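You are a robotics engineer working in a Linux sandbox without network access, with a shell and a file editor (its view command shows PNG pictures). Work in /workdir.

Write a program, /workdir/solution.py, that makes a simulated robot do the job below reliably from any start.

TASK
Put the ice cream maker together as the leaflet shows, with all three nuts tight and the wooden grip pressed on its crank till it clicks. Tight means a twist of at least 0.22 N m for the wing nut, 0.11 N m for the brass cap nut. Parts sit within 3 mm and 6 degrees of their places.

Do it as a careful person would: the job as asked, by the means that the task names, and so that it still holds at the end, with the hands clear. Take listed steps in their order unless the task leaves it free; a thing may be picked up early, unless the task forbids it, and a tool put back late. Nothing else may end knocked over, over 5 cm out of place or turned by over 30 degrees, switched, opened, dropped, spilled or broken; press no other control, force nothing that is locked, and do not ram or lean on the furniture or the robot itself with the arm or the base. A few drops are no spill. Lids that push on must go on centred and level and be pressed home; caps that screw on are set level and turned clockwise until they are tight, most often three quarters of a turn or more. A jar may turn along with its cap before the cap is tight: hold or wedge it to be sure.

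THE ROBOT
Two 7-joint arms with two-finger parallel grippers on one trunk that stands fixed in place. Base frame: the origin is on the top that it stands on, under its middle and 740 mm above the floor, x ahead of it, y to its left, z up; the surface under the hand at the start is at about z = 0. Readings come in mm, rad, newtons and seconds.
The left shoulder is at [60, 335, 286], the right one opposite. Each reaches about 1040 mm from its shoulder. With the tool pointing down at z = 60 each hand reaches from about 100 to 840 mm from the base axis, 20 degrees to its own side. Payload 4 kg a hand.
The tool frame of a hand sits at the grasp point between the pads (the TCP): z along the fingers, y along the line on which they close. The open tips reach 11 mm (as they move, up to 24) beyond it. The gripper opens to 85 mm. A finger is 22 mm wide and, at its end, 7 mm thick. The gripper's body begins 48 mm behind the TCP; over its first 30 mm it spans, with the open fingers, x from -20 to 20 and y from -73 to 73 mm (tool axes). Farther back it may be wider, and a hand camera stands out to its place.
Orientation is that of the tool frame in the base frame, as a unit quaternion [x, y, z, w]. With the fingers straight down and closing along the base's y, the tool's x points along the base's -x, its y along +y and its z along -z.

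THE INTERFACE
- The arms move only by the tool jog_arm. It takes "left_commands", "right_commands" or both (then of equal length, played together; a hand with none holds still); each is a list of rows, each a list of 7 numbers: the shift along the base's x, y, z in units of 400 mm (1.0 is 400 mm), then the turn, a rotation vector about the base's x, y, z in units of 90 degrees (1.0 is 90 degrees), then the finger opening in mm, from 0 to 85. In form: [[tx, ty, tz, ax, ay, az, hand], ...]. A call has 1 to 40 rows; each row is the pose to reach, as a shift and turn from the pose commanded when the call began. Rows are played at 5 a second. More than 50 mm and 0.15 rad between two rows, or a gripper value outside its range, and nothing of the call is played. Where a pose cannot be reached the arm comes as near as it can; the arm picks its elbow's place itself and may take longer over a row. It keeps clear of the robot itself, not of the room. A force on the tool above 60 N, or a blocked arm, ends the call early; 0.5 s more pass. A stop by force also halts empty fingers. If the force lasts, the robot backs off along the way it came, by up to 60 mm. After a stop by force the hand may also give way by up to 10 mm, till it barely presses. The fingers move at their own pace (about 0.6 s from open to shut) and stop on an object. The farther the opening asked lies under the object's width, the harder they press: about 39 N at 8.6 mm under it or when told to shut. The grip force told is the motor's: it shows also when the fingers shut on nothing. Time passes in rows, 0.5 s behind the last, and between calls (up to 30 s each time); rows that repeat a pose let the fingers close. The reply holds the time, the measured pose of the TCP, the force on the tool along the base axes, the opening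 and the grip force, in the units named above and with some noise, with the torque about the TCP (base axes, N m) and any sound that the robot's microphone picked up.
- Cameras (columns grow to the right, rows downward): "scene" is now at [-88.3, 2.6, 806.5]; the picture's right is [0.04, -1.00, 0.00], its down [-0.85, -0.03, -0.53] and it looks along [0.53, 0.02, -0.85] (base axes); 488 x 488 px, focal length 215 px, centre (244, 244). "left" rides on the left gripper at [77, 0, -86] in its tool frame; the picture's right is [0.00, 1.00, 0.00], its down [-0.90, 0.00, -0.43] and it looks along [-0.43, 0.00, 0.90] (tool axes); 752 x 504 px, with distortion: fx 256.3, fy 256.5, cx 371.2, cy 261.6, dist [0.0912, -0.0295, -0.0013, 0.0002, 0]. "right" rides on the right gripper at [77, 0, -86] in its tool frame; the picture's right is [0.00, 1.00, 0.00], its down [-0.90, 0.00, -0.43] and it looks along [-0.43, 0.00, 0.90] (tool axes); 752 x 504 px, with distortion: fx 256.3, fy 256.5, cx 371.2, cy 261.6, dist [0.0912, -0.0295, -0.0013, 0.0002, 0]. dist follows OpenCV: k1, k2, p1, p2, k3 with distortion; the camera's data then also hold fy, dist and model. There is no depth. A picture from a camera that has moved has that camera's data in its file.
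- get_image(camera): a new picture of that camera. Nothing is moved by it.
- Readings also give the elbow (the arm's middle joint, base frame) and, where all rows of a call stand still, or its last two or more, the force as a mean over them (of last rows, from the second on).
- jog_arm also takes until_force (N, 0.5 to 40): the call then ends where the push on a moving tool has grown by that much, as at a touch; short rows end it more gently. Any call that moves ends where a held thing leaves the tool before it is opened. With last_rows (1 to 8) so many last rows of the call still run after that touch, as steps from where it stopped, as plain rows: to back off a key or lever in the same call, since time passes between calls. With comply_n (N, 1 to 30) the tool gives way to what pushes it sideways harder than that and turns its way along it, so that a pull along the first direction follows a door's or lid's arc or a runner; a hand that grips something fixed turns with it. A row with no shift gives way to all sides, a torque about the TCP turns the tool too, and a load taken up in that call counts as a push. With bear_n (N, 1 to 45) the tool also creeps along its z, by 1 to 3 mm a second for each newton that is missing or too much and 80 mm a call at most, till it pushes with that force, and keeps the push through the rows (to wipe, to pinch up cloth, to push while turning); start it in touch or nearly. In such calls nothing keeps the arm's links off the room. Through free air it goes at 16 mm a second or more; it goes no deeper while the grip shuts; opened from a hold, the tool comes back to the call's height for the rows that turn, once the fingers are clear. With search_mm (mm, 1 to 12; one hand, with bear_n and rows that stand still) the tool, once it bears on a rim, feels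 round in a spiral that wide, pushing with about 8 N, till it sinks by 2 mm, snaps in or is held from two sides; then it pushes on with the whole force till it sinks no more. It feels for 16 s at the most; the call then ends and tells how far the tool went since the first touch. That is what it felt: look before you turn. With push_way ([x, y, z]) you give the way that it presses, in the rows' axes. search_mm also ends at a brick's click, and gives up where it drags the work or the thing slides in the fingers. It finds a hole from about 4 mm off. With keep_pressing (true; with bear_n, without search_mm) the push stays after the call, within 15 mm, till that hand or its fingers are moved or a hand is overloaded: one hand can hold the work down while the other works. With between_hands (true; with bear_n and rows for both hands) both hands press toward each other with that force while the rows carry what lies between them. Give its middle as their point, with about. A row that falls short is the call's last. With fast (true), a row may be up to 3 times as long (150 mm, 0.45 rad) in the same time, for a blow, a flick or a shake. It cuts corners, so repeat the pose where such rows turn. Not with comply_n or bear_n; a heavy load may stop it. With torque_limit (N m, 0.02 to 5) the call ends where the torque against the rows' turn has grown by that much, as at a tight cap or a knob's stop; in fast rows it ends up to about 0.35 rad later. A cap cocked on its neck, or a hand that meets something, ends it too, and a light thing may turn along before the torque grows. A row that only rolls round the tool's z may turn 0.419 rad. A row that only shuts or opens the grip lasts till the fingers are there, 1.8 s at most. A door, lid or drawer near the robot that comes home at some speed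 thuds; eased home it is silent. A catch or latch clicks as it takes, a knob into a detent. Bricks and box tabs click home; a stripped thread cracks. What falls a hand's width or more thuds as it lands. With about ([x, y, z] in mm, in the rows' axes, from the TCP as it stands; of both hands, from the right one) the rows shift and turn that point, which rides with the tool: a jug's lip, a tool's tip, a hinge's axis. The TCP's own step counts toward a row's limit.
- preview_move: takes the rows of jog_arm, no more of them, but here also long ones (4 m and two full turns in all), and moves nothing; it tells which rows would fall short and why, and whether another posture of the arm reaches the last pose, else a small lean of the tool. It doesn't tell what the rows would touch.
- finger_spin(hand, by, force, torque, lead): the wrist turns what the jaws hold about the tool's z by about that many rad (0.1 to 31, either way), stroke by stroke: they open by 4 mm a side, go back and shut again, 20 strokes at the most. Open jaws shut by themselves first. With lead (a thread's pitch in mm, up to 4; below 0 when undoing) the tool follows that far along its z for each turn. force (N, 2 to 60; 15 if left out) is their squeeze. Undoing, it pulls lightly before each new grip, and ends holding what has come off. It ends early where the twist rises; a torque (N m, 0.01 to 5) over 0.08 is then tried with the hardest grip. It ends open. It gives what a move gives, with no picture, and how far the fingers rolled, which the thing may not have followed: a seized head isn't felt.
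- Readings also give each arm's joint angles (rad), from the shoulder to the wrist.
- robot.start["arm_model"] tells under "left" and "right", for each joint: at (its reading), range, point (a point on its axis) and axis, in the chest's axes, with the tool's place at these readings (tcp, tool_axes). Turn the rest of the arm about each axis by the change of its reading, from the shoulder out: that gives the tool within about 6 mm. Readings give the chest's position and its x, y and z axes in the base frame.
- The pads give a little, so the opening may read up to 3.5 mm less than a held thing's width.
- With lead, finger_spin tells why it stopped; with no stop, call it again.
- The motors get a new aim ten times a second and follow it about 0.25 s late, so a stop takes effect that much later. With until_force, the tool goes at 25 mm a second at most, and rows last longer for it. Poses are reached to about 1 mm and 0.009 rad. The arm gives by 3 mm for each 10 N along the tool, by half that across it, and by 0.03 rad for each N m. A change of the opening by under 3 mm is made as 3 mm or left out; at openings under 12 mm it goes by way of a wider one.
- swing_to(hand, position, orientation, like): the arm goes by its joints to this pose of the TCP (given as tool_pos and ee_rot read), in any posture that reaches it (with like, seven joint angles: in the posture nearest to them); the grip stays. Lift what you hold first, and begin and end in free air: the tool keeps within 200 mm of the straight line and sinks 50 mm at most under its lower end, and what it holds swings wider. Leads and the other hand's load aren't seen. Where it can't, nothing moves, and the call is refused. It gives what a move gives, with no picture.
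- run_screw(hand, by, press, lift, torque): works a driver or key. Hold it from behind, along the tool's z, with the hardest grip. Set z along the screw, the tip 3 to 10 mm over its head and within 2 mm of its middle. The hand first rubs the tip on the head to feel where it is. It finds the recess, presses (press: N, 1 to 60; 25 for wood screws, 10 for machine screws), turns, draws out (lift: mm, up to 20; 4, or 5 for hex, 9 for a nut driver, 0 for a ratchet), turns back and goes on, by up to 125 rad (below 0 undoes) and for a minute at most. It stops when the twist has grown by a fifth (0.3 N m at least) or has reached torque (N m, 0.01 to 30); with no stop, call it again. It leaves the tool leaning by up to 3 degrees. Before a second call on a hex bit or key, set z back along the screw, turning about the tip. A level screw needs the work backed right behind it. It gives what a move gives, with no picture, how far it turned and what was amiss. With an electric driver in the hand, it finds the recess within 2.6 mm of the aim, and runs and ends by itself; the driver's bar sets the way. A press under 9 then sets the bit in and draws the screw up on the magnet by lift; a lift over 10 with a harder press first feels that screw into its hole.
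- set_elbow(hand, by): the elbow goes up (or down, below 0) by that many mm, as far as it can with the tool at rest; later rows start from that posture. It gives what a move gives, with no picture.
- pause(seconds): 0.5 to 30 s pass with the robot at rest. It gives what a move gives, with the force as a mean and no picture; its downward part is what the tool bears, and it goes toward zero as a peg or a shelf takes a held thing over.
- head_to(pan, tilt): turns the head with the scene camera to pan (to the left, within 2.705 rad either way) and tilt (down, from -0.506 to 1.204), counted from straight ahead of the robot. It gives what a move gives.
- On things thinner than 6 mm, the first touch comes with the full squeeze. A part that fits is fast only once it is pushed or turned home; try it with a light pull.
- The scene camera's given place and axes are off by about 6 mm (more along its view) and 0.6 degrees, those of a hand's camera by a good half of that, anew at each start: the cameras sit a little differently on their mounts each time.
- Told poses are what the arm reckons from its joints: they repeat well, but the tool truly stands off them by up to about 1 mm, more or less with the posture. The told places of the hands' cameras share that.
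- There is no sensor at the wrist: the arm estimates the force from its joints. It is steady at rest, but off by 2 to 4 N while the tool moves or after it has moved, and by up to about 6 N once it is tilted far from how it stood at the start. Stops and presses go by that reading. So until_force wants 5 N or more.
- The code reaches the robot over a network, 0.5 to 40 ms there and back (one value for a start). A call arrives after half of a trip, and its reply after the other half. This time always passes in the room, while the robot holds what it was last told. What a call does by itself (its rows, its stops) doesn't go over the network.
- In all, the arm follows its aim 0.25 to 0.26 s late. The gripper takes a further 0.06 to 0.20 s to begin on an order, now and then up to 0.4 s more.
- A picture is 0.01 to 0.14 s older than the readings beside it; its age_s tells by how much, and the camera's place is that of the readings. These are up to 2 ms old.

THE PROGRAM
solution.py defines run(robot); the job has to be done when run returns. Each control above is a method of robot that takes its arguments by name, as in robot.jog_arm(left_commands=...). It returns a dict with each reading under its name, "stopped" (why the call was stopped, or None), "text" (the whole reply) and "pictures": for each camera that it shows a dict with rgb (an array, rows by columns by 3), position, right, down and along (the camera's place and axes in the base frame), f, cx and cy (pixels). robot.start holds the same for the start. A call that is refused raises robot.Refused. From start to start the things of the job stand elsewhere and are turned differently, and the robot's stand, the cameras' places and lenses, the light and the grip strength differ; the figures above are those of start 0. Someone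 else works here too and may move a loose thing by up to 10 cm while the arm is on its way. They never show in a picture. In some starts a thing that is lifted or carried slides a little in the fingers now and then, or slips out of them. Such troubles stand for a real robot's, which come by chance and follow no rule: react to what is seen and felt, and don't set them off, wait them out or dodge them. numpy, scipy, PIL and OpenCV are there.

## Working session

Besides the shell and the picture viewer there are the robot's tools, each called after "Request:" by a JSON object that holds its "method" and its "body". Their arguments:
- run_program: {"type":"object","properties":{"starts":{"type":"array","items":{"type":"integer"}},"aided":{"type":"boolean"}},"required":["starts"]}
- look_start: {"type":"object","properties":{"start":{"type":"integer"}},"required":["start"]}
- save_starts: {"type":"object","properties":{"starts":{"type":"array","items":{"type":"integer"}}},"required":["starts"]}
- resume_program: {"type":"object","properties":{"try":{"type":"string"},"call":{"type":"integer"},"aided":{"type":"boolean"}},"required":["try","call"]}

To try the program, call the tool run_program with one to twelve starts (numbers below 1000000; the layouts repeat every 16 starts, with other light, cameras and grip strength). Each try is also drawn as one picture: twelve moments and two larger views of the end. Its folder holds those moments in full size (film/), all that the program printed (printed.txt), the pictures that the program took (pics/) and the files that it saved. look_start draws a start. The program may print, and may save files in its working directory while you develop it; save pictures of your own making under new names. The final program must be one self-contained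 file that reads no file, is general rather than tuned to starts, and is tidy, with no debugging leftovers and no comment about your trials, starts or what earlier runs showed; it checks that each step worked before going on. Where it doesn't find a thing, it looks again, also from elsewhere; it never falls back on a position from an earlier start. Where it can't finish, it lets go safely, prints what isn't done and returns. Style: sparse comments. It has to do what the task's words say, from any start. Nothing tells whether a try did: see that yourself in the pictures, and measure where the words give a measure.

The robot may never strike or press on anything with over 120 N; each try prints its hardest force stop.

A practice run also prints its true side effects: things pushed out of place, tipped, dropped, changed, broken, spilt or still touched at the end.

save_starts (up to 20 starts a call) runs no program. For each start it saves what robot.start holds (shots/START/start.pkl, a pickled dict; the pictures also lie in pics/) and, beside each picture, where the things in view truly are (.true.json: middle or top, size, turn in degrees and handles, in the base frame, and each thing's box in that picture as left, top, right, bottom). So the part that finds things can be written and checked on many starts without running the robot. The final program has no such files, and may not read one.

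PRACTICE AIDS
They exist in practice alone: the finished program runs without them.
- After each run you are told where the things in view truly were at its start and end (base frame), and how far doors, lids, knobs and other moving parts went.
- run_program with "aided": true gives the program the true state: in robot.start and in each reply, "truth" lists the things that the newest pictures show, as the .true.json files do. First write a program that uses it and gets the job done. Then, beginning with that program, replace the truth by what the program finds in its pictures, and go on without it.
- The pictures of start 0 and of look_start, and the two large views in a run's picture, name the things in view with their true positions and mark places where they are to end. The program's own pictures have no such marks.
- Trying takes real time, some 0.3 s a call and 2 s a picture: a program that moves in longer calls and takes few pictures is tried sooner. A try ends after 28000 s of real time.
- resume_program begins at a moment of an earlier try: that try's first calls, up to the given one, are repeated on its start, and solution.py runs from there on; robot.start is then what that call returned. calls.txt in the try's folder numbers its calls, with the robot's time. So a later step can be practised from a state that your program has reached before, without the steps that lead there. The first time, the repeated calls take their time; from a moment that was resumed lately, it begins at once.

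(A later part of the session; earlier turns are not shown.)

```bash
cd /workdir && cat src/e_parts.py
```

```text
# ---------------------------------------------------------------- the parts
# Each has its z along its axis, upwards as assembled, and its origin at its underside.

STUD_X, STUD_TOP, RIM_Z, LUG_Z = 110.0, 207.0, 160.0, 180.0


def both_sides(*solids):
    return [s * [k, 1, 1] for s in solids for k in (1, -1)]


def plate(corners, half):
    return np.array([(x, y, z) for x, z in corners for y in (-half, half)], float)


PAIL = Shape([lathe((84, 0), (100, RIM_Z), sides=48),
              *both_sides(box(94, 124, -16, 16, 166, LUG_Z),
                          lathe((4, LUG_Z), (4, STUD_TOP), sides=16, at=(STUD_X, 0)))],
             [ring(88, RIM_Z, 48)])
CAN = Shape([lathe((50, 0), (50, 145), sides=48)], [ring(47.8, 145, 48)])
DASHER = Shape([lathe((1.5, 0), (3.5, 3), (3.5, 10), sides=12), lathe((5, 10), (5, 184.5), sides=16),
                box(-3.8, 3.8, -3.8, 3.8, 184.5, 196.5),
                lathe((2.8, 196.5), (2.8, 207), sides=12),
                *[box(-43, 43, -1.5, 1.5, z - 3, z + 3) for z in (13.5, 48.3, 83.3)],
                *[box(-2, 2, -38, 38, z - 3, z + 3) for z in (14, 115.7)],
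                *[box(-2.7, 2.7, y - 3.5, y + 3.5, 12, 119) for y in (-40.5, 40.5)]])
LID = Shape([lathe((47.3, 0), (47.3, 8), sides=48), lathe((53, 8), (53, 11), sides=48), lathe((14.5, 11), (14.5, 26))],
            [ring(5.5, 26)])
FRAME = Shape([box(-102, 102, -11, 11, 0, 10), lathe((17.5, 0), (17.5, 22)),
               *both_sides(lathe((15, 0), (15, 11), at=(STUD_X, 0)))],
              [ring(5.5, 22), *both_sides(ring(4.6, 11, at=(STUD_X, 0)))])
WING_NUT = Shape([lathe((8.5, 0), (8.5, 15), sides=24),
                  *both_sides(plate([(8, 2.5), (10.5, 2.8), (19.4, 16.3), (18, 24), (11.2, 23), (8, 15.5)], 1.7))],
                 [ring(4, 15, 16)], [ring(4, 0, 16)])
CRANK = Shape([box(-11, 11, -11, 11, 0, 12), box(11, 75, -8, 8, 0, 8), lathe((4, 8), (4, 33), (3, 36), sides=16, at=(65, 0))],
              [np.array([(4.3, 4.3, 12), (-4.3, 4.3, 12), (-4.3, -4.3, 12), (4.3, -4.3, 12)])])
CAP_NUT = Shape([lathe((11.85, 0), (11.85, 14), (11.5, 16.2), (6.3, 19.1), (0.1, 20.5))],
                [ring(11.5, 16.2)], [ring(3.6, 0, 16)])
GRIP = Shape([lathe((10, 0), (10, 30)), lathe(*[(13.3 * np.cos(a), 38 + 13.3 * np.sin(a)) for a in np.arange(-48, 54, 14.4) * DEG])],
             [ring(8, 48.6)], [ring(4.5, 0, 16)])
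SLAB = box(-120, 120, -150, 150, 0, 8)
LABEL = np.array([(-42, -149, 8), (42, -149, 8), (42, -136, 8), (-42, -136, 8)], float)
CAN_BOARD = Shape([SLAB, lathe((40, 8), (40, 19), at=(0, -74))], [LABEL])
FRAME_BOARD = Shape([SLAB, box(-114, -61, -76, -64, 8, 18), box(-114, -61, 64, 76, 8, 18)], [LABEL])
LEAFLET = Shape([np.r_[box(-210, 210, -96, -94, 0, 1), box(-210, 210, 54, 56, 264, 265)],
                 box(-210, 210, -94, 96, 0, 2)])

# The robot's column and the posts of its arms.
STAND = Shape([lathe((44, 0), (44, 85), sides=16), box(-135, 74, -25, 25, 80, 110),
               rod(np.array([0, 0, 120]), np.array([-110, 0, 700]), 22),
               *[lathe((47, 0), (47, 160), (55, 260), (55, 335), sides=16, at=(60, y)) for y in (-330, 330)]])


def staves(profile, count):
    """A hollow wall as convex pieces."""
    rings = np.array([ring(r, z, count) for r, z in profile])
    return [np.r_[rings[:, k - 1], rings[:, k]] for k in range(count)]


def leaning(tilt, side=90):
    """The upward direction in a thing that leans by tilt degrees, with that side of it raised."""
    return level(side * DEG) * np.sin(tilt * DEG) + EZ * np.cos(tilt * DEG)


class Pinch(NamedTuple):
    """A place for the fingers: they close along way on point, which lies depth behind their tips."""
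    point: np.ndarray
    way: np.ndarray
    width: float
    depth: float
    cost: float = 0.0


def all_round(height, width, depth, cost=0.0, radius=0.0):
    return [Pinch(height * EZ + radius * way, way, width, depth, cost)
            for way in ring(1, 0, 24)[:24 if radius else 12]]


class Kind:
    """A sort of thing.

    paint: points within it, by colour. rests: its upward directions when it lies about, the
    usual ones first. folds: how many turns about its axis look alike, 0 for a round thing.
    floor: the usual height of what it lies on. bulk: its shape with its hollows.
    top_paint: replaces paint while it stands upright, for a thing whose flanks then mirror the table.
    """

    def __init__(self, name, shape, paint, rests=([EZ],), folds=0, floor=4.0, bulk=None, pinches=(), top_paint=None):
        self.name, self.shape, self.rests, self.folds, self.floor = name, shape, rests, folds, floor
        self.bulk, self.pinches, self.paint, self.top_paint = bulk or shape, pinches, paint, top_paint or paint
        self.radius = norm(shape.points - shape.middle).max()

    def painted(self, T):
        paint = self.top_paint if T[2, 2] > 0.9 else self.paint
        return {colour: apply(T, points) for colour, points in paint.items()}

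    def skin(self):
        return surface(self.shape.solids, np.clip(self.radius / 8, 4, 10))

    def balls_at(self, T, radius=1.0):
        return np.c_[apply(T, self.skin), np.full(len(self.skin), radius)]

    def lowest(self, T):
        return (T[..., 2, :3] @ self.shape.points.T).min(-1) + T[..., 2, 3]

    def likes(self, rest, upward):
        """The rest, turned about the thing's axis as far as it looks alike, nearest to upward."""
        if self.folds == 0:
            return unit(upward * [1, 1, 0] + 1e-9 * EX) * norm(rest[:2]) + rest[2] * EZ
        return rest * [-1, -1, 1] if self.folds == 2 and rest[:2] @ upward[:2] < 0 else rest

    def nearest(self, rests, upward):
        return max((self.likes(rest, upward) for rest in rests), key=lambda rest: rest @ upward)

    def resting(self, upward, yaw, floor):
        """The pose in which it lies on that level with its middle over the origin."""
        T = pose(R=turn(yaw * EZ) @ axes(upward, EX if abs(upward[0]) < 0.9 else EY).T)
        return shifted(T, [*-apply(T, self.shape.middle)[:2], floor - self.lowest(T)])

    def yaws(self, upward, step):
        folds = self.folds if upward[2] ** 2 > 0.9999 else 1
        return np.linspace(0, 2 * np.pi / folds, round(2 * np.pi / folds / step), False) if folds else [0.0]

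    def twin(self, T, like):
        """Of the poses that look just like T, the one nearest to like."""
        R = T[:3, :3].T @ like[:3, :3]
        yaw = np.arctan2(R[1, 0] - R[0, 1], R[0, 0] + R[1, 1])
        return T @ upright(0, yaw - wrap(yaw, 2 * np.pi / self.folds) if self.folds else yaw)

    def grasps(self):
        """Tool poses in the thing's frame, each with its pinch."""
        poses, pinches, small = [], [], self.radius < 35
        rests = np.array([rest * [k, k, 1] for rest in sum(self.rests, []) for k in (1, -1)])
        for pinch, flip in itertools.product(self.pinches, (1, -1)):
            y = unit(pinch.way) * flip
            ways = turn(np.outer(np.arange(24) * 15 * DEG, y)) @ (EY if y[2] else EZ)
            ways = np.r_[ways, rests[np.abs(rests @ y) < 0.01]]
            balls = np.concatenate([hand_balls(round(pinch.width) + play) for play in ((3, 9) if small else (9,))])
            for z in -unit(np.unique(ways.round(3), axis=0)):
                R = axes(z, np.cross(y, z))
                for aside in (0, -3.5, 3.5, -6.5, 6.5) if small and z[2] > -0.99 else (0,):
                    G = pose(pinch.point + R @ [aside, 0, pinch.depth - tip_reach(pinch.width)], R)
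                    if not self.bulk.meets(apply(G, balls[:, :3]), balls[:, 3]):
                        poses.append(G)
                        pinches.append(pinch._replace(cost=pinch.cost + 0.03 * abs(aside)))
        return np.array(poses), pinches


def on_axis(*heights):
    return np.outer(heights, EZ)


pail_kind = Kind(
    "pail", PAIL,
    {"pail": np.r_[ring(94, RIM_Z, 12), ring(60, 130, 4)], "red": grid([-118, -104, 104, 118], [-9, 9], [176])},
    folds=2, floor=0,
    bulk=Shape(staves([(72, 0), (85, 0), (88, RIM_Z), (101, RIM_Z)], 16) + PAIL.solids[1:]
               + both_sides(plate([(90, 85), (99, 85), (116, 166), (98, 166)], 16))))
leaflet_kind = Kind(
    "leaflet", LEAFLET,
    {"paper": [(x, -96 + 0.57 * z, z) for x, z in grid(np.arange(-200, 201, 80), [10, 90, 170, 255])],
     "table": np.r_[grid(np.arange(-200, 201, 100), [-110, 110], [0]), grid([-224, 224], [-90, 0, 90], [0])]},
    folds=1, floor=0, bulk=Shape([LEAFLET.points]))
board_paint = {"board": grid(np.arange(-112, 113, 56), np.arange(-130, 141, 54), [8]),
               "paper": grid([-36, 36], [-142], [8])}
board_kinds = [Kind("board", shape, board_paint, folds=1, floor=0) for shape in (CAN_BOARD, FRAME_BOARD)]
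can_kind = Kind(
    "can", CAN, {"steel": np.r_[ring(43, 145, 12), ring(22, 145, 4)]}, ([EZ, leaning(8)], [leaning(90)]),
    bulk=Shape(staves([(47.8, 0), (50, 0), (47.8, 145), (50, 145)], 16)), pinches=all_round(135, 2.5, 12, radius=49))
dasher_kind = Kind(
    "dasher", DASHER,
    {"steel": np.r_[on_axis(*range(10, 200, 20)), grid([-36, 36], [0], [13.5, 48.3, 83.3])],
     "beech": grid([0], [-41, 41], [25, 50, 75, 105])},
    ([leaning(90, 45), leaning(90, 135)], [leaning(tilt, side) for tilt in (80, 102) for side in (45, 135)],
     [leaning(tilt, side) for tilt in (15, 30, 45, 62) for side in (0, 45, 90, 135)]),
    folds=2, pinches=all_round(136, 10, 12) + all_round(152, 10, 12, 0.4) + all_round(167, 10, 13, 1.2))
lid_kind = Kind(
    "lid", LID, {"bright": np.r_[ring(46, 10, 12), ring(28, 10, 6)]}, ([EZ], [leaning(8), leaning(160), -EZ]),
    pinches=all_round(19, 29, 6.5) + all_round(21, 29, 4.5, 0.5))
frame_kind = Kind(
    "frame", FRAME, {"red": np.r_[grid([-119, -90, -60, -30, 30, 60, 90, 119], [-5, 5], [8]), ring(12, 20, 4)]},
    ([EZ, leaning(6, 0)], [leaning(90), leaning(174, 0)]), folds=2, floor=12,
    pinches=[Pinch(13 * EZ, EY, 35, 9), *all_round(17, 35, 5, 0.6)])
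crank_kind = Kind(
    "crank", CRANK, {"dark": np.r_[grid([-8, 8], [-8, 8], [10]), grid([20, 35, 50, 71], [-4, 4], [6])]},
    ([EZ], [leaning(90, 90), leaning(90, -90), leaning(160, 0)]), folds=1, floor=8,
    pinches=[Pinch(7 * EZ, EY, 22, 5), Pinch(np.array([30, 0, 5]), EY, 16, 3.5, 0.8)])
cap_kind = Kind(
    "cap nut", CAP_NUT, {"brass": np.r_[ring(7, 10, 6), on_axis(14)]}, ([EZ, leaning(90), -EZ],),
    pinches=all_round(10, 23.5, 6.5))
grip_kind = Kind(
    "grip", GRIP, {"beech": np.r_[ring(6, 5, 3), ring(6, 20, 3), ring(8, 38, 4), on_axis(44)]},
    ([leaning(85), leaning(72), leaning(99), EZ],), pinches=all_round(38, 26.5, 7) + all_round(12, 20.6, 6))
wing_kind = Kind(
    "wing nut", WING_NUT, {"steel": [(-15, 0, 18), (15, 0, 18), (-10, 0, 10), (10, 0, 10), (0, 0, 4), (0, 0, 11)]},
    ([leaning(90), leaning(127), EZ], [leaning(90, side) for side in (70, 80, 100, 110)]), folds=2,
    top_paint={"steel": np.r_[ring(6.2, 15, 6), grid([-14.5, 14.5], [0], [23.5])]},
    pinches=[Pinch(9 * EZ, EY, 17, 6.5), Pinch(17 * EZ, EX, 38.5, 4.5),
             *[Pinch(17 * EZ, level(a * DEG), 38, 4.5 + abs(a) / 6.8, 2.0) for a in (-10, 10, -20, 20)],
             *[Pinch(np.array([0, y, 7.5]), EZ, 15, 2.7, 1.0) for y in (-5.5, 5.5)]])


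# ---------------------------------------------------------------- their places in the machine
# The pail's frame has its x along the studs and its y towards the label.

CAN_Z, FOOT_Z, LID_Z, FRAME_Z, CRANK_Z, SHAFT_TOP = 16.0, 19.5, 153.0, 181.0, 204.0, 226.5
PIN_X, PIN_FOOT, PIN_TOP = 65.0, 8.0, 36.0
STUD_END, SHAFT_END, PIN_END = 3.2, 2.0, 2.7
CRANK_YAW = 90 * DEG


class Seat(NamedTuple):
    """Where a part may go, from how high it is lowered, and which grasps will do for that."""
    places: np.ndarray
    rise: float
    allows: object


class Thread(NamedTuple):
    """The heights of a nut when set on and when home, and how it is turned."""
    start: float
    home: float
    pitch: float
    squeeze: float
    torque: float


def all_ways(place, count=24, first=0.0):
    return np.array([upright(place, first + k * 2 * np.pi / count) for k in range(count)])


def from_above(degrees, suits=lambda grasp, pinch: True):
    return lambda grasp, pinch: -grasp[2, 2] > np.cos(degrees * DEG) and suits(grasp, pinch)


THREADS = {wing_kind: Thread(200.6, 193.0, 1.25, 30, 0.4), cap_kind: Thread(222.0, 216.0, 1.0, 15, 0.2)}
SEATS = {
    can_kind: Seat(all_ways(CAN_Z * EZ), 205, from_above(20)),
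    dasher_kind: Seat(all_ways(FOOT_Z * EZ, 4, CRANK_YAW), 200,
                      from_above(65, lambda grasp, pinch: grasp[2, 0] < 0.01)),
    lid_kind: Seat(all_ways(LID_Z * EZ), 95, from_above(10)),
    frame_kind: Seat(all_ways(FRAME_Z * EZ, 2), 65, from_above(20)),
    wing_kind: Seat(np.concatenate([all_ways([x, 0, THREADS[wing_kind].start]) for x in (STUD_X, -STUD_X)]), 35,
                    from_above(1, lambda grasp, pinch: pinch.way[1] == 1)),
    crank_kind: Seat(all_ways(CRANK_Z * EZ, 1, CRANK_YAW), 45, from_above(1, lambda grasp, pinch: pinch.point[0] == 0)),
    cap_kind: Seat(all_ways(THREADS[cap_kind].start * EZ), 35, from_above(1)),
    grip_kind: Seat(all_ways([0, PIN_X, CRANK_Z + PIN_FOOT]), 50, from_above(1, lambda grasp, pinch: pinch.point[2] > 30)),
}
```

```bash
cd /workdir && cat src/i_plan.py
```

```text
# ---------------------------------------------------------------- choosing grasps

BULGES = np.r_[np.concatenate(WRIST), box(-30, 30, -45, 45, -100, -58), box(-14, 14, -50, 50, -38, -22)]
BULGES = BULGES[ConvexHull(BULGES).vertices]


class Access(NamedTuple):
    """How a hand gets to a grasp: with open fingers from behind, with the thing from above."""
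    cost: float
    tool: np.ndarray
    opening: float
    lift: np.ndarray
    behind: np.ndarray
    above: np.ndarray


class Plan(NamedTuple):
    """One carry: to the part's seat if goals is None, else to one of the goals on the table."""
    cost: float
    hand: Hand
    grasp: np.ndarray
    pinch: Pinch
    goals: object


def awkwardness(hand, kind, poses, grasps, widths):
    """A quick estimate of the cost of each grasp (columns) with the thing at each pose (rows)."""
    R = poses[:, :3, :3].transpose(0, 2, 1)
    places, pointing = grasps[:, :3, 3] @ R + poses[:, None, :3, 3], grasps[:, :3, 2] @ R
    upward = np.einsum("pi,gij->pgj", poses[:, 2, :3], grasps[:, :3, :3])
    tips = (places[..., 2] + tip_reach(widths) * upward[..., 2] - 11 * np.abs(upward[..., 0])
            - (widths / 2 + 7.5) * np.abs(upward[..., 1]))
    possible = (upward[..., 2] < 0.05) & (np.abs(upward[..., 1]) < 0.6) & (tips > kind.lowest(poses)[:, None] + 0.85)
    upward, places, pointing = upward[possible], places[possible], pointing[possible]
    lowest = places[:, 2] + (upward @ BULGES.T).min(1)
    cost = np.full(possible.shape, np.inf)
    cost[possible] = np.where(lowest > 7, hand.arm.strain(places, pointing), np.inf) + (
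        (np.arccos(np.clip(-upward[:, 2], -1, 1)) / 0.9) ** 2 + (upward[:, 1] / 0.3) ** 2
        + np.maximum(20 - lowest, 0) / 8)
    return cost


class Planner(Cell):
    """Chooses how to take a part and where to put it down on the way."""

    def access(self, hand, thing, T, grasp, width, rise=None):
        """The way to the grasp with the thing at T: lying about, or in its seat if rise is given."""
        kind, tool = thing.kind, T @ grasp
        obstacles = self.obstacles(thing)
        if not is_clear(*carried(hand_balls(round(width)), tool), obstacles):
            return None
        way = [back(tool, share * STAND_OFF) for share in (0, 0.15, 0.4, 0.7, 1)]
        loose, cost = self.obstacles(thing, *self.boards), np.inf
        for play, handicap in ((20, 0.0), (12, 0.7), (7, 3.0)):
            balls = carried(hand_balls(round(width + play)), way)
            if handicap < cost and is_clear(*balls, obstacles + [(kind.bulk, T)] * (hand.held is not thing)):
                for margin, price in ((2, 1.6), (7, 0.6)):
                    sunk = [(board.kind.shape, up(board.T, -margin)) for board in self.boards if board.T is not None]
                    handicap += price * (not is_clear(*balls, loose + sunk, margin))
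                if handicap < cost:
                    cost, opening = handicap, round(width + play)
        if np.isinf(cost):
            return None
        lift = (rise or 50) * EZ
        if rise is None:
            load = np.r_[hand_balls(round(width)), kind.balls_at(inverse(grasp))]
            for aside in (0 * EZ, *ring(20, 0, 8), None):
                if aside is None:
                    cost += 5
                elif is_clear(*carried(load, [shifted(tool, k * (lift + aside)) for k in (0.3, 0.6, 1)]), loose):
                    lift = lift + aside
                    break
        found = hand.posture_for(tool, obstacles, ([way[-1]], [shifted(tool, lift)]))
        if found is None:
            return None
        return Access(cost + 0.5 * hand.arm.cost(np.array(found)).max(), tool, opening, lift, *found[1:])

    def spot_costs(self, thing, X):
        """How far these places fall short of being level, roomy and within easy reach."""
        floors, reach = self.floors(X), min(thing.kind.radius, 60) + 12
        room = depth_within(self.table, X) - thing.kind.radius
        cost = np.where(room > 40, 2 * np.maximum(1 - room / 140, 0) ** 2, np.inf)
        cost += np.min([((norm(X - hand.arm.shoulder) - 580) / 200) ** 2 for hand in self.hands], 0)
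        for aside in ring(0.7 * reach + 8, 0, 12):
            cost[self.floors(X + aside) != floors] = np.inf
        for shape, T in self.obstacles(thing):
            skin = apply(T, np.concatenate(shape.skins))
            skin = skin[skin[:, 2] > (9.5 if shape.solids[0] is SLAB else 0)]
            room = cKDTree(skin[:, :2]).query(X[:, :2])[0] - reach
            cost += np.where(room > 10, 3 * np.maximum(1 - room / (50 + min(skin[:, 2].max(), 150)), 0) ** 2, np.inf)
        return cost

    def free_spots(self, thing, count=5):
        """Good places for the thing, as points on the table or on a board, with their costs."""
        X = grid(np.arange(200.0, 720, 15), np.arange(-420.0, 520, 15), [0])
        X[:, 2] = self.floors(X)
        cost, spots = self.spot_costs(thing, X), []
        while len(spots) < count and np.isfinite(cost.min()):
            spots.append((X[cost.argmin()], cost.min()))
            cost[norm(X - spots[-1][0]) < 90] = np.inf
        return spots

    def stopovers(self, thing, T, more=()):
        """Poses to put the thing down in, with their costs: upright ones, then ones lying about like T."""
        kind = thing.kind
        ways_up = [EZ] * (kind is not dasher_kind)
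        lying = [rest for rest in sum(kind.rests, []) if abs(rest[2]) < 0.1]
        if lying and (T[2, 2] < 0.9 or abs(kind.rests[0][0][2]) < 0.1):
            ways_up.append(kind.nearest(lying, T[2, :3]))
        spots = self.free_spots(thing)
        for way_up in [*ways_up, *more]:
            found = [(shifted(kind.resting(way_up, yaw, spot[2]), spot * [1, 1, 0]), cost)
                     for spot, cost in spots for yaw in np.arange(24) * 15 * DEG]
            found = [(T, cost) for T, cost in found
                     if is_clear(*carried(kind.balls_at(np.eye(4), 10), up(T, 13)), self.obstacles(thing))]
            if found:
                yield np.array([T for T, _ in found]), np.array([cost for _, cost in found])

    def push_plan(self, thing):
        """How shut fingers can push the thing into the open: hand, posture to come from, start and end."""
        kind, obstacles, fingers = thing.kind, self.obstacles(thing), hand_balls(0)
        shifts = np.concatenate([ring(length, 0, 16) for length in (40, 70, 110)])
        costs = self.spot_costs(thing, thing.middle + shifts) + norm(shifts) / 50
        for shift in shifts[np.argsort(costs)[:np.isfinite(costs).sum()]]:
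            if not is_clear(*carried(kind.balls_at(up(thing.T, 1), -1), along_line(np.eye(4), pose(shift), 8)), obstacles):
                continue
            for lean, yaw, height in itertools.product((0, 20, -20, 40, -40), (2, 6, 0, 4, 1, 3, 5, 7), (2, 10.5)):
                T = tool_down(thing.middle, heading(shift) + yaw * np.pi / 4, lean * DEG)
                T = shifted(T, -tip_reach(0) * T[:3, 2] * [1, 1, 0])
                T = up(T, max(kind.lowest(thing.T), 0) + height - np.min(apply(T, fingers[:, :3])[:, 2] - fingers[:, 3]))
                starts = (shifted(T, -unit(shift) * far) for far in np.arange(0, kind.radius + 30, 4))
                start = next((U for U in starts if is_clear(*carried(fingers, U), [(kind.bulk, thing.T)], 4)), T)
                end, behind = shifted(start, shift + 5 * unit(shift)), back(start, STAND_OFF)
                way = [*along_line(start, behind, 15), *along_line(start, end, 10)]
                if start is T or not is_clear(*carried(fingers + [0, 0, 0, 1], [start, *way]), obstacles):
                    continue
                for hand in sorted(self.hands, key=lambda hand: norm(thing.middle - hand.arm.shoulder)):
                    found = hand.posture_for(start, obstacles, ([behind], [end, back(end, STAND_OFF)]))
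                    if found:
                        return hand, found[1], start, end
        return None

    def seats(self, thing):
        """The poses in the machine that are open to the part."""
        poses = self.pail.T @ SEATS[thing.kind].places
        for other in self.about(thing):
            if other.kind is thing.kind and other.built_in:
                poses = poses[norm(poses[:, :3, 3] - other.T[:3, 3]) > 50]
        return poses

    def plan(self, thing, regrasp_cost, aside=False):
        """The first carry of the cheapest way from where the thing lies to its seat, or None.

        With aside it is one that ends on the table.
        """
        seat, (grasps, pinches) = SEATS[thing.kind], thing.kind.grasps
        own, widths = np.array([(pinch.cost, pinch.width) for pinch in pinches]).T
        allowed = np.array([seat.allows(grasp, pinch) for grasp, pinch in zip(grasps, pinches)])

        def estimate(poses):
            return np.array([awkwardness(hand, thing.kind, poses, grasps, widths) for hand in self.hands])

        # By hand, goal and grasp: the cost from setting the thing down there on, and from taking it up there on.
        goals = self.seats(thing)
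        onward, seats = estimate(goals) + np.where(allowed, 0, np.inf), len(goals)
        again = np.zeros_like(onward)
        for poses, costs in self.stopovers(thing, thing.T):
            there = estimate(poses)
            taken = there + own + onward.min(1, keepdims=True)
            rest = taken.min((0, 2)) + 0.5 * costs + regrasp_cost
            onward, again = np.hstack([onward, there + rest[:, None]]), np.hstack([again, taken])
            goals = np.r_[goals, poses]
        onward[:, :seats * aside] = np.inf

        def ranked(costs, count):
            order = np.argsort(costs, None)[:count]
            return zip(*np.unravel_index(order[np.isfinite(costs.flat[order])], costs.shape))

        @functools.cache
        def retaking(j):
            """What taking it up again at this goal costs beyond the estimate."""
            for h, k in ranked(again[:, j], 8):
                way = self.access(self.hands[h], thing, goals[j], grasps[k], widths[k])
                if way:
                    return way.cost + again[h, j, k] - again[:, j].min()
            return np.inf

        first = estimate(thing.T[None])[:, 0] + own
        for hand, grasp in thing.failed_grasps:
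            first[self.hands.index(hand)] += 1.2 * (np.sum(grasps[:, :3, :3] * grasp[:3, :3], (1, 2)) > 2.85)
        best = Plan(np.inf, None, None, None, None)
        for h, k in ranked(first + onward.min(1), 500):
            if first[h, k] + onward[h, :, k].min() + 0.6 > best.cost:
                break
            hand = self.hands[h]
            pick = self.access(hand, thing, thing.T, grasps[k], widths[k])
            order = [j for j, in ranked(onward[h, :, k], 40)] if pick else []
            for j in order:
                cost = first[h, k] + pick.cost + onward[h, j, k]
                if cost + 0.3 > best.cost:
                    break
                put = self.access(hand, thing, goals[j], grasps[k], widths[k], seat.rise if j < seats else None)
                cost += np.inf if put is None else put.cost + (0 if j < seats else retaking(j))
                if cost < best.cost:
                    spots = None if j < seats else goals[[j, *[i for i in order if i >= seats]]]
                    best = Plan(cost, hand, grasps[k], pinches[k], spots)
        return best if best.hand else None
```

```bash
cd /workdir && cat src/j_carry.py src/k_fit.py src/l_job.py
```

```text
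# ---------------------------------------------------------------- taking and carrying parts

def fit_in_fingers(shape, T, view, pinch, place, variance, swing):
    """Fits a held thing, which can slide, swing and roll between the pads; gives support and pose.

    The pinch is expected at place in the tool frame, with that variance.
    """
    hold = inverse(view.tool) @ T
    ways, scale = axes(EY, hold[:3, 2] + 1e-3 * EZ), np.linalg.inv(np.linalg.cholesky(variance))

    def prior(U):
        H = inverse(view.tool) @ U
        return np.r_[scale @ (apply(H, pinch.point) - place),
                     rotvec_of(H @ inverse(hold)) @ ways / [swing / 2, 0.02, swing]]

    T = refine(shape, T, [view], prior)
    return support(shape, T, [view]), T


class Carrier(Planner):
    """Takes parts, checks how they sit in the fingers, and puts them down."""

    def pick(self, thing, plan, views):
        """Takes the thing and lifts it; tells whether it is in the fingers."""
        kind, hand, grasp, pinch = thing.kind, plan.hand, plan.grasp, plan.pinch
        way = self.access(hand, thing, thing.T, grasp, pinch.width)
        hand.other.park()
        hand.jaws(way.opening)
        hand.travel(way.behind)
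        for _ in range(3):
            hand.jaws(way.opening)
            view, others = hand.look(), self.occluders(thing)
            self.notice(view, thing)
            if support(kind.shape, pinpoint(kind, thing.T, [view], others), [view], others) < PLAIN:
                views = self.study(thing, [*views, view])
            if not views:
                return False
            thing.T = pinpoint(kind, thing.T, [view], others)
            way = self.access(hand, thing, thing.T, grasp, pinch.width)
            far, angle = gap(back(way.tool, STAND_OFF), hand.tool) if way else (np.inf, 0)
            if far > 30 or angle > 0.3:
                return False
            if far < 7 and way.opening == hand.opening:
                break
            hand.move(back(way.tool, STAND_OFF))
        hand.move(back(way.tool, 25), within=1.5)
        hand.release_opening = way.opening
        touched = hand.line(way.tool, step=3, rest=2, until_force=8)
        if not touched:
            hand.jaws(0)
        if touched or not pinch.width - 4.5 < max(hand.width, 0.1) < pinch.width + 3 or hand.width < 1:
            self.let_go(hand)
            return False
        hold = inverse(hand.tool) @ thing.T
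        across = hold[:3, :3] @ pinch.way
        hold = turned(hold, np.cross(across, EY * np.sign(across[1])), apply(hold, pinch.point))
        hand.held, hand.hold, hand.pinch = thing, shifted(hold, -apply(hold, pinch.point) * EY), pinch
        thing.T = None
        hand.line(shifted(hand.tool, way.lift), step=12)
        self.check_hold(hand)
        return True

    def let_go(self, hand):
        if hand.held is not None:
            hand.held.T, hand.held = hand.part, None
        hand.withdraw(hand.release_opening)

    def feel_hold(self, hand):
        if hand.width < max(1, hand.pinch.width - 8):
            name, hand.held = hand.held.kind.name, None
            raise Trouble(f"the {name} slipped out of the fingers")

    def check_hold(self, hand):
        """Measures how the part sits in the fingers; gives the picture."""
        view = hand.look()
        kind, pinch = hand.held.kind, hand.pinch
        self.feel_hold(hand)
        T, place = view.tool @ hand.hold, apply(hand.hold, pinch.point)
        firm, steady = np.diag([1.0, 0.25, 0.02]), min(kind.radius / 1000, 0.05)
        shifts = grid(np.arange(-10, 10.1), [0], np.arange(-8, 14.1)) @ view.tool[:3, :3].T
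        angles = np.arange(-0.7, 0.7, np.clip(3 / kind.radius, 2 * DEG, 4 * DEG))
        fits = []
        for roll in (0, 0.15, -0.15, 0.3, -0.3) if kind.folds else (0,):
            starts = [turned(T @ upright(0, roll), angle * view.tool[:3, 1], apply(T, pinch.point)) for angle in angles]
            slid = sorted((slide(kind.shape, start, [view], shifts) for start in starts), key=lambda item: -item[0])
            for _, start in slid[:4]:
                there = apply(inverse(view.tool) @ start, pinch.point)
                fits.append(fit_in_fingers(kind.shape, start, view, pinch, there, np.diag([16, 0.25, 16]), 0.4))
            score, free = max(fits, key=lambda item: item[0])
            if score > 0.82:
                break
        # A shift along the line of sight hardly shows: likeliest is none, then a slide down or out of the fingers.
        downward = view.tool[2, :3] * [1, 0, 1]
        sliding = firm / 3 + 16 * (np.outer(downward, downward) + np.outer(EZ, EZ))
        unturned = shifted(T, apply(free, pinch.point) - apply(T, pinch.point))
        for start, variance, bonus in ((T, firm, 0.09), (unturned, sliding, 0.05), (free, sliding, 0.02)):
            score, fit = fit_in_fingers(kind.shape, start, view, pinch, place, variance, steady)
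            if start is not T or norm(apply(fit, pinch.point) - apply(T, pinch.point)) < 1.4:
                fits.append((score + bonus, fit))
        score, fit = max(fits, key=lambda item: item[0])
        hand.hold, hand.sure = inverse(view.tool) @ kind.twin(fit, T), score > 0.67
        return view

    def bring(self, hand, goals, rise=None):
        """Carries the held thing to above the handiest of the goals; gives that goal."""
        grasp = inverse(hand.hold)
        costs = awkwardness(hand, hand.held.kind, goals, grasp[None], np.array([hand.pinch.width]))[:, 0]
        costs = np.minimum(costs, 30) + (rise is None) * np.arange(len(goals)) ** 0.2
        best = (np.inf, None, None)
        for j in np.argsort(costs):
            if costs[j] >= best[0]:
                break
            way = self.access(hand, hand.held, goals[j], grasp, hand.pinch.width, rise)
            if way and costs[j] + way.cost < best[0]:
                best = (costs[j] + way.cost, goals[j], way)
        if best[1] is None:
            raise Trouble(f"no way to bring the {hand.held.kind.name} there")
        hand.release_opening = best[2].opening
        hand.travel(best[2].above)
        return best[1]

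    def set_down(self, hand, goals):
        def clearing(goal):
            """The goal, raised where the finger tips would stand out below the part."""
            X, radius = carried(hand_balls(round(hand.pinch.width)), goal @ inverse(hand.hold))
            return up(goal, np.clip(hand.held.kind.lowest(goal) + 0.05 - np.min(X[..., 2] - radius), 0, 15))

        goal = self.bring(hand, np.array([clearing(goal) for goal in goals]))
        self.check_hold(hand)
        tool = goal @ inverse(hand.hold)
        hand.move(up(tool, 45))
        if not hand.line(up(tool, 10), step=5, until_force=8):
            hand.line(up(tool, -0.8), step=1.5, rest=2, until_force=6)
        self.let_go(hand)

    def make_room(self, thing, moved):
        """Pushes the thing into the open, or else carries off a neighbour that has not been moved yet."""
        push = self.push_plan(thing)
        if push:
            hand, posture, start, end = push
            hand.other.park()
            hand.jaws(0)
            hand.travel(posture)
            hand.move(back(start, 25), within=1.5)
            if not hand.line(start, step=3, until_force=8):
                hand.line(end, step=4, until_force=10)
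                thing.T = shifted(thing.T, (hand.tool - start)[:3, 3] * [0.85, 0.85, 0])
            hand.line(shifted(hand.tool, 5 * unit((start - end)[:3, 3])), step=5)
            hand.withdraw(0)
            return
        beside = [t for t in self.about(thing, *moved) if t.kind in SEATS and not t.built_in
                  and norm(t.middle - thing.middle) < t.kind.radius + thing.kind.radius + 70]
        if not beside:
            raise Trouble(f"no way to take hold of the {thing.kind.name}")
        moved.append(min(beside, key=lambda t: norm(t.middle - thing.middle)))
        self.fetch(moved[-1], [thing, *moved])

    def fetch(self, thing, moved=None):
        """Gets the part into a hand, held so that it can go to its seat.

        When room is being made, moved lists the parts concerned, and this one only goes to a free spot.
        """
        aside, moved = moved is not None, moved or []
        for attempt in range(8):
            views = self.examine(thing)
            plan = self.plan(thing, 3 + 0.5 * attempt, aside)
            if plan is None:
                self.make_room(thing, moved)
                continue
            thing.failed_grasps.append((plan.hand, plan.grasp))
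            if self.pick(thing, plan, views):
                if plan.goals is not None:
                    self.set_down(plan.hand, plan.goals)
                    thing.failed_grasps.pop()
                if plan.goals is None or aside:
                    return plan.hand
        raise Trouble(f"the {thing.kind.name} is not to be had")


# ---------------------------------------------------------------- working on the machine

# The room that a hand takes up while it turns the cap nut.
SWEEP = Shape([lathe((28, 214), (28, 240), sides=16), lathe((28, 235), (55, 255), (55, 320), sides=16),
               lathe((103, 315), (103, 420), sides=16)])


LUG_MARKS = np.r_[grid([-124, -100, 100, 124], [-16, 16], [LUG_Z]), grid([-STUD_X, STUD_X], [-4, 4], [STUD_TOP])]
PAIL_MARKS = np.r_[LUG_MARKS, ring(100, RIM_Z, 16)]


def swings(most, step):
    return [upright(0, yaw * DEG) for yaw in range(-most, most + 1, step)]


# How far a part of the machine can be turned from its noted pose.
PLAY = {pail_kind: swings(8, 1),
        dasher_kind: [pose(R=axes(aside + (SHAFT_TOP - FOOT_Z) * EZ, EX)) for aside in spread(16, 4)],
        frame_kind: swings(8, 1), wing_kind: swings(42, 6),
        crank_kind: [T @ pose(R=turn(droop * DEG * EY)) for T in swings(18, 2) for droop in (0, 4, 7.5)]}


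def pin_top(view, point, radius, within):
    """The middle of a pin's bright round end, which lies near the point and at its height."""
    places, ways = point + spread(within, 0.25), ring(1, 0, 16)
    light = np.exp(view.tones[..., 2])
    inner, outer = (sample(light, view.project(places[:, None] + r * ways)).mean(1) for r in (radius - 0.6, radius + 0.6))
    return places[np.argmax(inner - 0.4 * outer)]


def round_about(step, twist=0.0):
    """Shifts and turns with which to try again, the smallest first."""
    shifts = np.r_[[0 * EZ], ring(step, 0, 6)[[0, 3, 1, 4, 2, 5]], ring(2 * step, 0, 10)]
    return np.c_[shifts, np.outer(np.resize([0, 1, -1, 2, -2], len(shifts)) * twist, EZ)]


def centred(T, point):
    return pose([*point[:2], T[2, 3]], T)


class Fitter(Carrier):
    """Brings parts to the machine, feeds them in and checks on them."""

    def sight(self, hand, X):
        """Moves so that the camera looks down on these points of the machine past the held part."""
        A, obstacles = hand.tool, self.obstacles()
        camera = A @ hand.mount
        ahead, over = unit(camera[:3, 2] * [1, 1, 0]), (X.mean(0) - camera[:3, 3]) * [1, 1, 0]
        options = []
        for along, across, rise in grid([0, 35, -35, -75, -130, -200, -280], [0, -45, 45, -75, 75], [0, 50]):
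            T = shifted(A, over + along * ahead + across * np.cross(EZ, ahead) + rise * EZ)
            view = hand.view_from(T)
            shown = view.shows(X, [(hand.held.kind.shape, T @ hand.hold)]) & view.inside(view.project(X), 25)
            options.append((gap(A, T)[0] / 1000 + between(view.eye - X.mean(0), EZ) - 3 * shown.mean(), T))
        for _, T in sorted(options, key=lambda option: option[0]):
            q = hand.arm.follow(hand.q, T)
            if q is not None and hand.line_clear(A, T, obstacles) and hand.links_clear(q, obstacles):
                hand.line(T)
                break
        view = self.check_hold(hand)
        self.find_pail(view)
        return view

    def find_pail(self, view):
        before = self.pail.T
        if not self.follow(self.pail, [view]) and not self.seek(self.pail, [view], self.pail.middle):
            raise Trouble("the pail is not where it was")
        self.settle(self.pail, [view])
        # Only the lugs tell the pail's heading.
        if view.shows(apply(self.pail.T, LUG_MARKS), self.occluders(self.pail)).mean() < 0.25:
            self.shift(self.pail, pose(self.pail.T[:3, 3], before))
        elif not self.frame.built_in:
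            self.locate(self.pail, view)
        if self.frame.built_in and self.locate(self.frame, view):
            seen = self.frame.T
            self.shift(self.pail, upright(seen[:3, 3] * [1, 1, 0], heading(seen[:3, 0])))
            self.frame.T = seen

    def locate(self, thing, view):
        """Fits a built-in part, whose height is known, to the view; tells whether it shows there."""
        shape, others = thing.kind.shape, self.occluders(thing)
        starts = thing.T @ PLAY.get(thing.kind, [np.eye(4)])
        T = max((slide(shape, start, [view], spread(4, 0.6), others, 0.7) for start in starts), key=lambda fit: fit[0])[1]
        T = refine(shape, T, [view], near(T, np.array([1, 1, 0.1]), np.array([0.003, 0.003, 0.04])), others, (2, 1.5))
        if support(shape, T, [view], others) < SEEN:
            return False
        self.shift(thing, T)
        return True

    def present(self, thing, marks):
        """Brings the part over its seat and looks at the marks, which are counted from under the seat.

        Gives the hand, the seat and the view.
        """
        hand, rise = self.fetch(thing), SEATS[thing.kind].rise
        for _ in range(3):
            before, hold = self.pail.T, hand.hold
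            goal = self.bring(hand, self.seats(thing), rise)
            view = self.sight(hand, apply(centred(before, goal[:3, 3]), marks))
            far, angle = gap(before, self.pail.T)
            if not hand.sure:
                raise Trouble(f"the {thing.kind.name} is not to be made out in the fingers")
            if far + STUD_X * angle < 12 and gap(hold, hand.hold)[1] < 6 * DEG:
                return hand, self.pail.T @ inverse(before) @ goal, view
        raise Trouble("things do not stay in their places")

    def feed(self, hand, goal, start, end, tries, step=1.5):
        """Lowers the held part from start to end above the goal, trying round about while it is stopped short."""
        over = up(goal, max(start, hand.part[2, 3] - goal[2, 3]))
        if gap(over, hand.part)[0] > 4:
            hand.move(over @ inverse(hand.hold), step=25)
        for count, offset in enumerate(tries):
            aim = moved_by(goal, offset)
            if count % 3 == 1:
                self.check_hold(hand)
            hand.ease(up(aim, start) @ inverse(hand.hold))
            hand.move(up(aim, start) @ inverse(hand.hold), step=15, within=1)
            hand.line(up(aim, end - 3) @ inverse(hand.hold), step=step, rest=2, until_force=7)
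            self.feel_hold(hand)
            height = hand.part[2, 3] - goal[2, 3]
            if height < end + 2.5:
                return aim
            hand.line(up(hand.tool, start - height), step=8)
< truncated lines 305-317 >
...len(views) == 3:
                thing.T, thing.built_in = None, False
                raise Trouble(f"the {thing.kind.name} is not in its place")
            views.append(self.look_at(thing, views))
            self.find_pail(views[-1])

    def hover(self, thing, height, opening, hands):
        """Brings a hand over a built-in part; gives the hand and its pose with the TCP at that height on the part."""
        def above(yaw):
            return tool_down(apply(thing.T, height * EZ), heading(thing.T[:3, 0]) + yaw)

        options = []
        for hand, yaw in itertools.product(hands, np.arange(0, 360, 180 if thing.kind.folds else 30) * DEG):
            cost = hand.arm.postures(above(yaw))[1]
            if len(cost) and is_clear(*carried(hand_balls(opening), above(yaw)), self.obstacles(thing)):
                options.append((cost[0] + np.dot(gap(above(yaw), hand.tool), [0.003, 0.2]), hand, yaw))
        for _, hand, yaw in sorted(options, key=lambda option: option[0]):
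            hand.other.park()
            if hand.reach(up(above(yaw), STAND_OFF)):
                hand.jaws(opening)
                self.confirm(thing, hand.look())
                if gap(up(above(yaw), STAND_OFF), hand.tool)[0] > 12:
                    return self.hover(thing, height, opening, hands)
                return hand, above(yaw)
        raise Trouble(f"no way to get at the {thing.kind.name}")

    def straddle(self, nut, hands):
        """Lowers open fingers round a nut on its thread."""
        pinch = nut.kind.pinches[0]
        hand, tool = self.hover(nut, pinch.point[2] - pinch.depth + tip_reach(pinch.width), 46, hands)
        hand.move(up(tool, 28), within=1.5)
        if hand.line(tool, step=3, rest=2, until_force=8):
            raise Trouble(f"the fingers do not get round the {nut.kind.name}")
        return hand

    def screw(self, hand, nut, enough=3):
        """Turns the straddled nut until the twist has stopped it so often, or twice with next to no turn."""
        thread, stops, rolled = THREADS[nut.kind], 0, 0.0
        height = hand.tool[2, 3] - nut.T[2, 3]
        while stops < min(enough, 2 + (rolled > 0.2)):
            if nut.T[2, 3] < thread.home - 3 * thread.pitch:
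                nut.T = up(nut.T, thread.home - nut.T[2, 3])
                raise Trouble(f"the {nut.kind.name} turns without getting tight")
            # Round wings, the fingers go back wide open and by just half a turn.
            if nut.kind.folds and hand.roll_room < 2.4:
                hand.jaws(50)
                hand.roll(-np.pi)
            stroke = min(hand.roll_room - 0.9, np.pi) if nut.kind.folds else 4 * np.pi
            place = [*nut.T[:2, 3], max(nut.T[2, 3], thread.home) + height]
            hand.move(tool_down(place, heading(-hand.tool[:3, 0])), within=1.5)
            rolled, stopped = hand.spin(by=stroke, force=thread.squeeze, torque=thread.torque, lead=thread.pitch)
            nut.T = up(nut.T @ upright(0, -rolled), -thread.pitch * rolled / (2 * np.pi))
            stops = stops + 1 if stopped else 0
        if nut.T[2, 3] > thread.home + 2 * thread.pitch:
            raise Trouble(f"the {nut.kind.name} is stuck above its seat")
        nut.T = up(nut.T, thread.home - nut.T[2, 3])

    def locate_crank(self, view):
        """Notes the crank as level, for it droops only till the cap nut clamps it."""
        found = self.locate(self.crank, view)
        self.crank.T = upright(apply(self.pail.T, CRANK_Z * EZ), heading(self.crank.T[:3, 0]))
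        return found

    def cage(self, aside, lean):
        """The tool's pose with the crank's pin between its fingers, which come from outside."""
        pin = apply(self.crank.T, [PIN_X, 0, PIN_TOP - 10])
        return back(tool_down(pin, heading(-self.crank.T[:3, 0]) + aside, lean), 15)

    def bracing(self):
        """How to hold the crank while the other hand is over the cap nut: hand, angles and posture."""
        obstacles = self.obstacles(self.crank)
        options = []
        for hand, angles in itertools.product(self.hands, grid(np.arange(-60, 61, 15) * DEG, np.array([55, 65, 75]) * DEG)):
            T = self.cage(*angles)
            strain = (hand.arm.strain(T[None, :3, 3], T[None, :3, 2])
                      + hand.other.arm.strain(self.cap.T[None, :3, 3], -EZ[None]))
            options.append((strain[0] + angles[0] ** 2 + 2 * hand.outward * T[1, 2], hand, angles, T))
        for cost, hand, angles, T in sorted(options, key=lambda option: option[0]):
            balls = carried(hand_balls(30), [T, back(T, 40)])
            if np.isfinite(cost) and is_clear(*balls, [*obstacles, (SWEEP, self.pail.T)], 3):
                found = hand.posture_for(T, obstacles, ([back(T, STAND_OFF)],))
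                if found:
                    return hand, angles, found[1]
        raise Trouble("no way to hold the crank")


# ---------------------------------------------------------------- the job

class Job(Fitter):
    """The leaflet's steps."""

    def take_stock(self):
        for hand in self.hands:
            hand.move(up(hand.tool, max(365 - hand.tool[2, 3], 0)), within=12)
        views = self.survey([thing for thing in self.things if thing not in self.boards]) + self.examine(self.pail)
        label = np.array([(30 * np.sin(a), 93 * np.cos(a / 3), z) for a, z in grid([-0.8, 0, 0.8], [65, 80, 95])])
        sides, plain = [self.pail.T, self.pail.T @ upright(0, np.pi)], []
        for T in sides:
            X = apply(T, label)
            shown = [sample(view.colour("pail"), view.project(X[view.shows(X, self.occluders(self.pail))]))
                     for view in views if unit(view.eye - X.mean(0)) @ T[:3, 1] > 0.15]
            plain.append(np.mean(np.concatenate([[0.5], *shown])))
        self.pail.T = sides[np.argmin(plain)]

    def centre_dasher(self, within):
        self.dasher.T = upright([*within.middle[:2], FOOT_Z], heading(self.dasher.T[:3, 0]))

    def put_can(self):
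        hand, goal, _ = self.present(self.can, PAIL_MARKS)
        self.release(hand, self.feed(hand, goal, 20, 0, round_about(1.5)))

    def put_dasher(self):
        hand, goal, view = self.present(self.dasher, PAIL_MARKS)
        self.locate(self.can, view)
        goal = centred(goal, self.can.middle)
        self.feed(hand, goal, 145, 115, round_about(2.5), step=3)
        self.feed(hand, goal, 115, 20, round_about(1.5)[:1], step=5)
        self.release(hand, self.feed(hand, goal, 18, 0, round_about(1.5)))
        self.centre_dasher(self.can)

    def put_lid(self):
        hand, goal, view = self.present(self.lid, np.r_[ring(15, SHAFT_TOP, 8), ring(55, RIM_Z, 12)])
        self.locate(self.can, view)
        self.centre_dasher(self.can)
        # The dasher leans in the can until the lid has taken its shaft.
        self.locate(self.dasher, view)
        shaft_top = apply(self.dasher.T, (SHAFT_TOP - FOOT_Z) * EZ)
        self.centre_dasher(self.can)
        self.feed(hand, centred(goal, shaft_top), 80, 48, round_about(2.2)[:7], step=2)
        goal = centred(goal, self.can.middle)
        self.feed(hand, goal, 14, 2, round_about(1.2))
        hand.press(18)
        if hand.part[2, 3] > LID_Z + 4:
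            raise Trouble("the lid does not go home")
        self.release(hand, goal)
        self.centre_dasher(self.lid)

    def put_frame(self):
        hand, goal, view = self.present(self.frame, LUG_MARKS)
        self.locate(self.lid, view)
        self.feed(hand, centred(goal, self.lid.middle), 52, 41, round_about(1.5))
        self.release(hand, self.feed(hand, goal, 39, 0, round_about(0.8, 0.3 * DEG)))

    def put_nut(self, nut):
        top, radius = (STUD_TOP, STUD_END) if nut.kind is wing_kind else (SHAFT_TOP, SHAFT_END)
        hand, goal, view = self.present(nut, ring(20, top, 12))
        goal = centred(goal, pin_top(view, np.r_[goal[:2, 3], top], radius, 4))
        self.release(hand, self.feed(hand, goal, 11, 0, round_about(1.0), step=1))

    def fit_wing_nut(self, nut):
        if not nut.built_in:
            self.put_nut(nut)
        hand = self.straddle(nut, self.hands)
        self.screw(hand, nut)
        hand.withdraw(50)
        self.confirm(nut, hand.look())

    def put_crank(self):
        hand, goal, view = self.present(self.crank, ring(20, CRANK_Z, 12))
        goal = centred(goal, pin_top(view, apply(self.pail.T, SHAFT_TOP * EZ), SHAFT_END, 4))
        self.feed(hand, self.feed(hand, goal, 28, 19, round_about(1.2)), 16, 0, round_about(0.6, 11 * DEG))
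        hand.move(turned(hand.tool, rotvec_of(goal @ inverse(hand.part)) * EZ, hand.part[:3, 3]), within=1)
        self.release(hand, goal)
        self.crank.T = upright(goal[:3, 3], heading(self.crank.T[:3, 0]))

    def fit_cap(self):
        if not self.cap.built_in:
            self.put_nut(self.cap)
        holder, angles, posture = self.bracing()
        hand = self.straddle(self.cap, [holder.other])
        holder.jaws(30)
        holder.travel(posture)
        self.locate_crank(holder.look())
        holder.move(back(self.cage(*angles), 30), within=1.5)
        if holder.line(self.cage(*angles), step=4, rest=2, until_force=8):
            raise Trouble("the fingers do not get round the crank's pin")
        holder.jaws(0)
        if holder.width < 4:
            raise Trouble("the crank's pin is not between the fingers")
        # Held level and pulled, the crank keeps the shaft's square in the middle of its play till the nut clamps it.
        droop = min(2.5 * (self.cap.T[2, 3] - THREADS[cap_kind].home), 8)
        grasp, self.crank.T = inverse(self.crank.T) @ holder.tool, self.seats(self.crank)[0]
        holder.line(self.crank.T @ shifted(grasp, [4, 0, droop]), step=3, rest=2)
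        self.screw(hand, self.cap, enough=1)
        holder.jaws(15)
        self.screw(hand, self.cap)
        hand.withdraw(50)
        holder.withdraw(30)
        self.confirm(self.cap, hand.look())

    def put_grip(self):
        hand, goal, view = self.present(self.grip, ring(25, CRANK_Z + PIN_TOP, 12))
        if not self.locate(self.crank, view):
            raise Trouble("the crank is not to be seen")
        goal = centred(goal, pin_top(view, apply(self.crank.T, [PIN_X, 0, PIN_TOP]), PIN_END, 3))
        self.release(hand, self.feed(hand, goal, 34, 1.5, round_about(1.2), step=1.2))

    def fit_grip(self):
        if not self.grip.built_in:
            self.sounds = ""
            self.put_grip()
        hand, tool = self.hover(self.grip, GRIP.points[:, 2].max() + tip_reach(0), 0, self.hands)
        hand.move(up(tool, 10), within=1.5)
        hand.line(up(tool, -4), step=1.5, until_force=6)
        for force in (20, 26, 33):
            hand.press(force)
            if "snap" in self.sounds or "click" in self.sounds:
                break
        else:
            raise Trouble("the grip has not clicked")
        hand.line(back(hand.tool, STAND_OFF), step=15)
        hand.jaws(60)
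        self.confirm(self.grip, hand.look())

    def aim_crank(self):
        """Turns the crank by its grip till it points to the pail's label."""
        if not self.grip.built_in:
            self.fit_grip()
        pinch = grip_kind.pinches[0]
        for _ in range(4):
            hand, tool = self.hover(self.grip, pinch.point[2] - pinch.depth + tip_reach(pinch.width), 46, self.hands)
            view = hand.look()
            self.find_pail(view)
            self.confirm(self.grip, view)
            miss = (self.seats(self.grip)[0] - self.grip.T)[:3, 3] * [1, 1, 0]
            if norm(miss) < PIN_X * 2.5 * DEG:
                return
            tool = centred(tool, self.grip.middle)
            hand.move(up(tool, 28), within=1.5)
            hand.ease(tool, step=3)
            hand.jaws(0)
            hand.line(shifted(tool, miss), step=2, rest=2, until_force=12)
            self.grip.T = centred(self.grip.T, hand.tool[:3, 3])
            self.crank.T = self.seats(self.crank)[0]
            hand.withdraw(46)
        raise Trouble("the crank does not stay where it is turned")

    def free(self, hand, anyhow=False):
        """Gets the hand empty and out of whatever it was in."""
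        if hand.held is not None:
            hand.line(up(hand.tool, 15), step=5)
            self.check_hold(hand)
            thing, T, hanging = hand.held, hand.part, [-hand.hold[2, :3]] * anyhow
            if norm((T[:3, 3] - self.pail.middle)[:2]) < 150:
                hand.line(up(hand.tool, max(260 - thing.kind.lowest(T), 0)), step=8)
            spots = [poses[np.argsort(costs)] for poses, costs in self.stopovers(thing, T, hanging)]
            self.set_down(hand, np.concatenate(spots or [np.zeros((0, 4, 4))]))
        elif not hand.swing_clear(hand.q, hand.q, self.obstacles(), 20):
            hand.jaws(hand.width + 15)
            hand.line(back(hand.tool, 50), step=10)

    def tidy_up(self, last):
        """Frees the hands; at the last also parks them, and lowers a part that cannot be carried off."""
        for hand in self.hands:
            for attempt in range(3):
                try:
                    if last and attempt == 2 and hand.held is not None:
                        hand.line(up(hand.tool, -hand.held.kind.lowest(hand.part) - 2), step=3, until_force=7)
                        self.let_go(hand)
                    self.free(hand, anyhow=attempt > 0)
                    if last:
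                        hand.park()
                    break
                except (Trouble, self.robot.Refused):
                    continue

    def steps(self):
        wing_nuts = [(f"tightening wing nut {k + 1}", functools.partial(self.fit_wing_nut, nut))
                     for k, nut in enumerate(self.wing_nuts)]
        return [("finding the parts", self.take_stock), ("putting the can in", self.put_can),
                ("putting the dasher in", self.put_dasher), ("pressing the lid on", self.put_lid),
                ("putting the frame on", self.put_frame), *wing_nuts, ("putting the crank on", self.put_crank),
                ("tightening the cap nut", self.fit_cap), ("pressing the grip on", self.fit_grip),
                ("turning the crank to the label", self.aim_crank)]

    def manage(self, name, step):
        """Tries a step a few times; tells whether it worked."""
        for attempt in range(6):
            try:
                if attempt and self.pail.T is not None:
                    self.find_pail(self.examine(self.pail)[-1])
                step()
                return True
            except (Trouble, self.robot.Refused) as trouble:
                print(f"Trouble in {name}: {trouble}")
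                self.tidy_up(last=False)
        return False

    def assemble(self):
        steps = self.steps()
        while steps and self.manage(*steps[0]):
            steps.pop(0)
        self.tidy_up(last=True)
        print("Not done: " + ", ".join(name for name, _ in steps) if steps else "The ice cream maker is put together.")


def run(robot):
    Job(robot).assemble()
```

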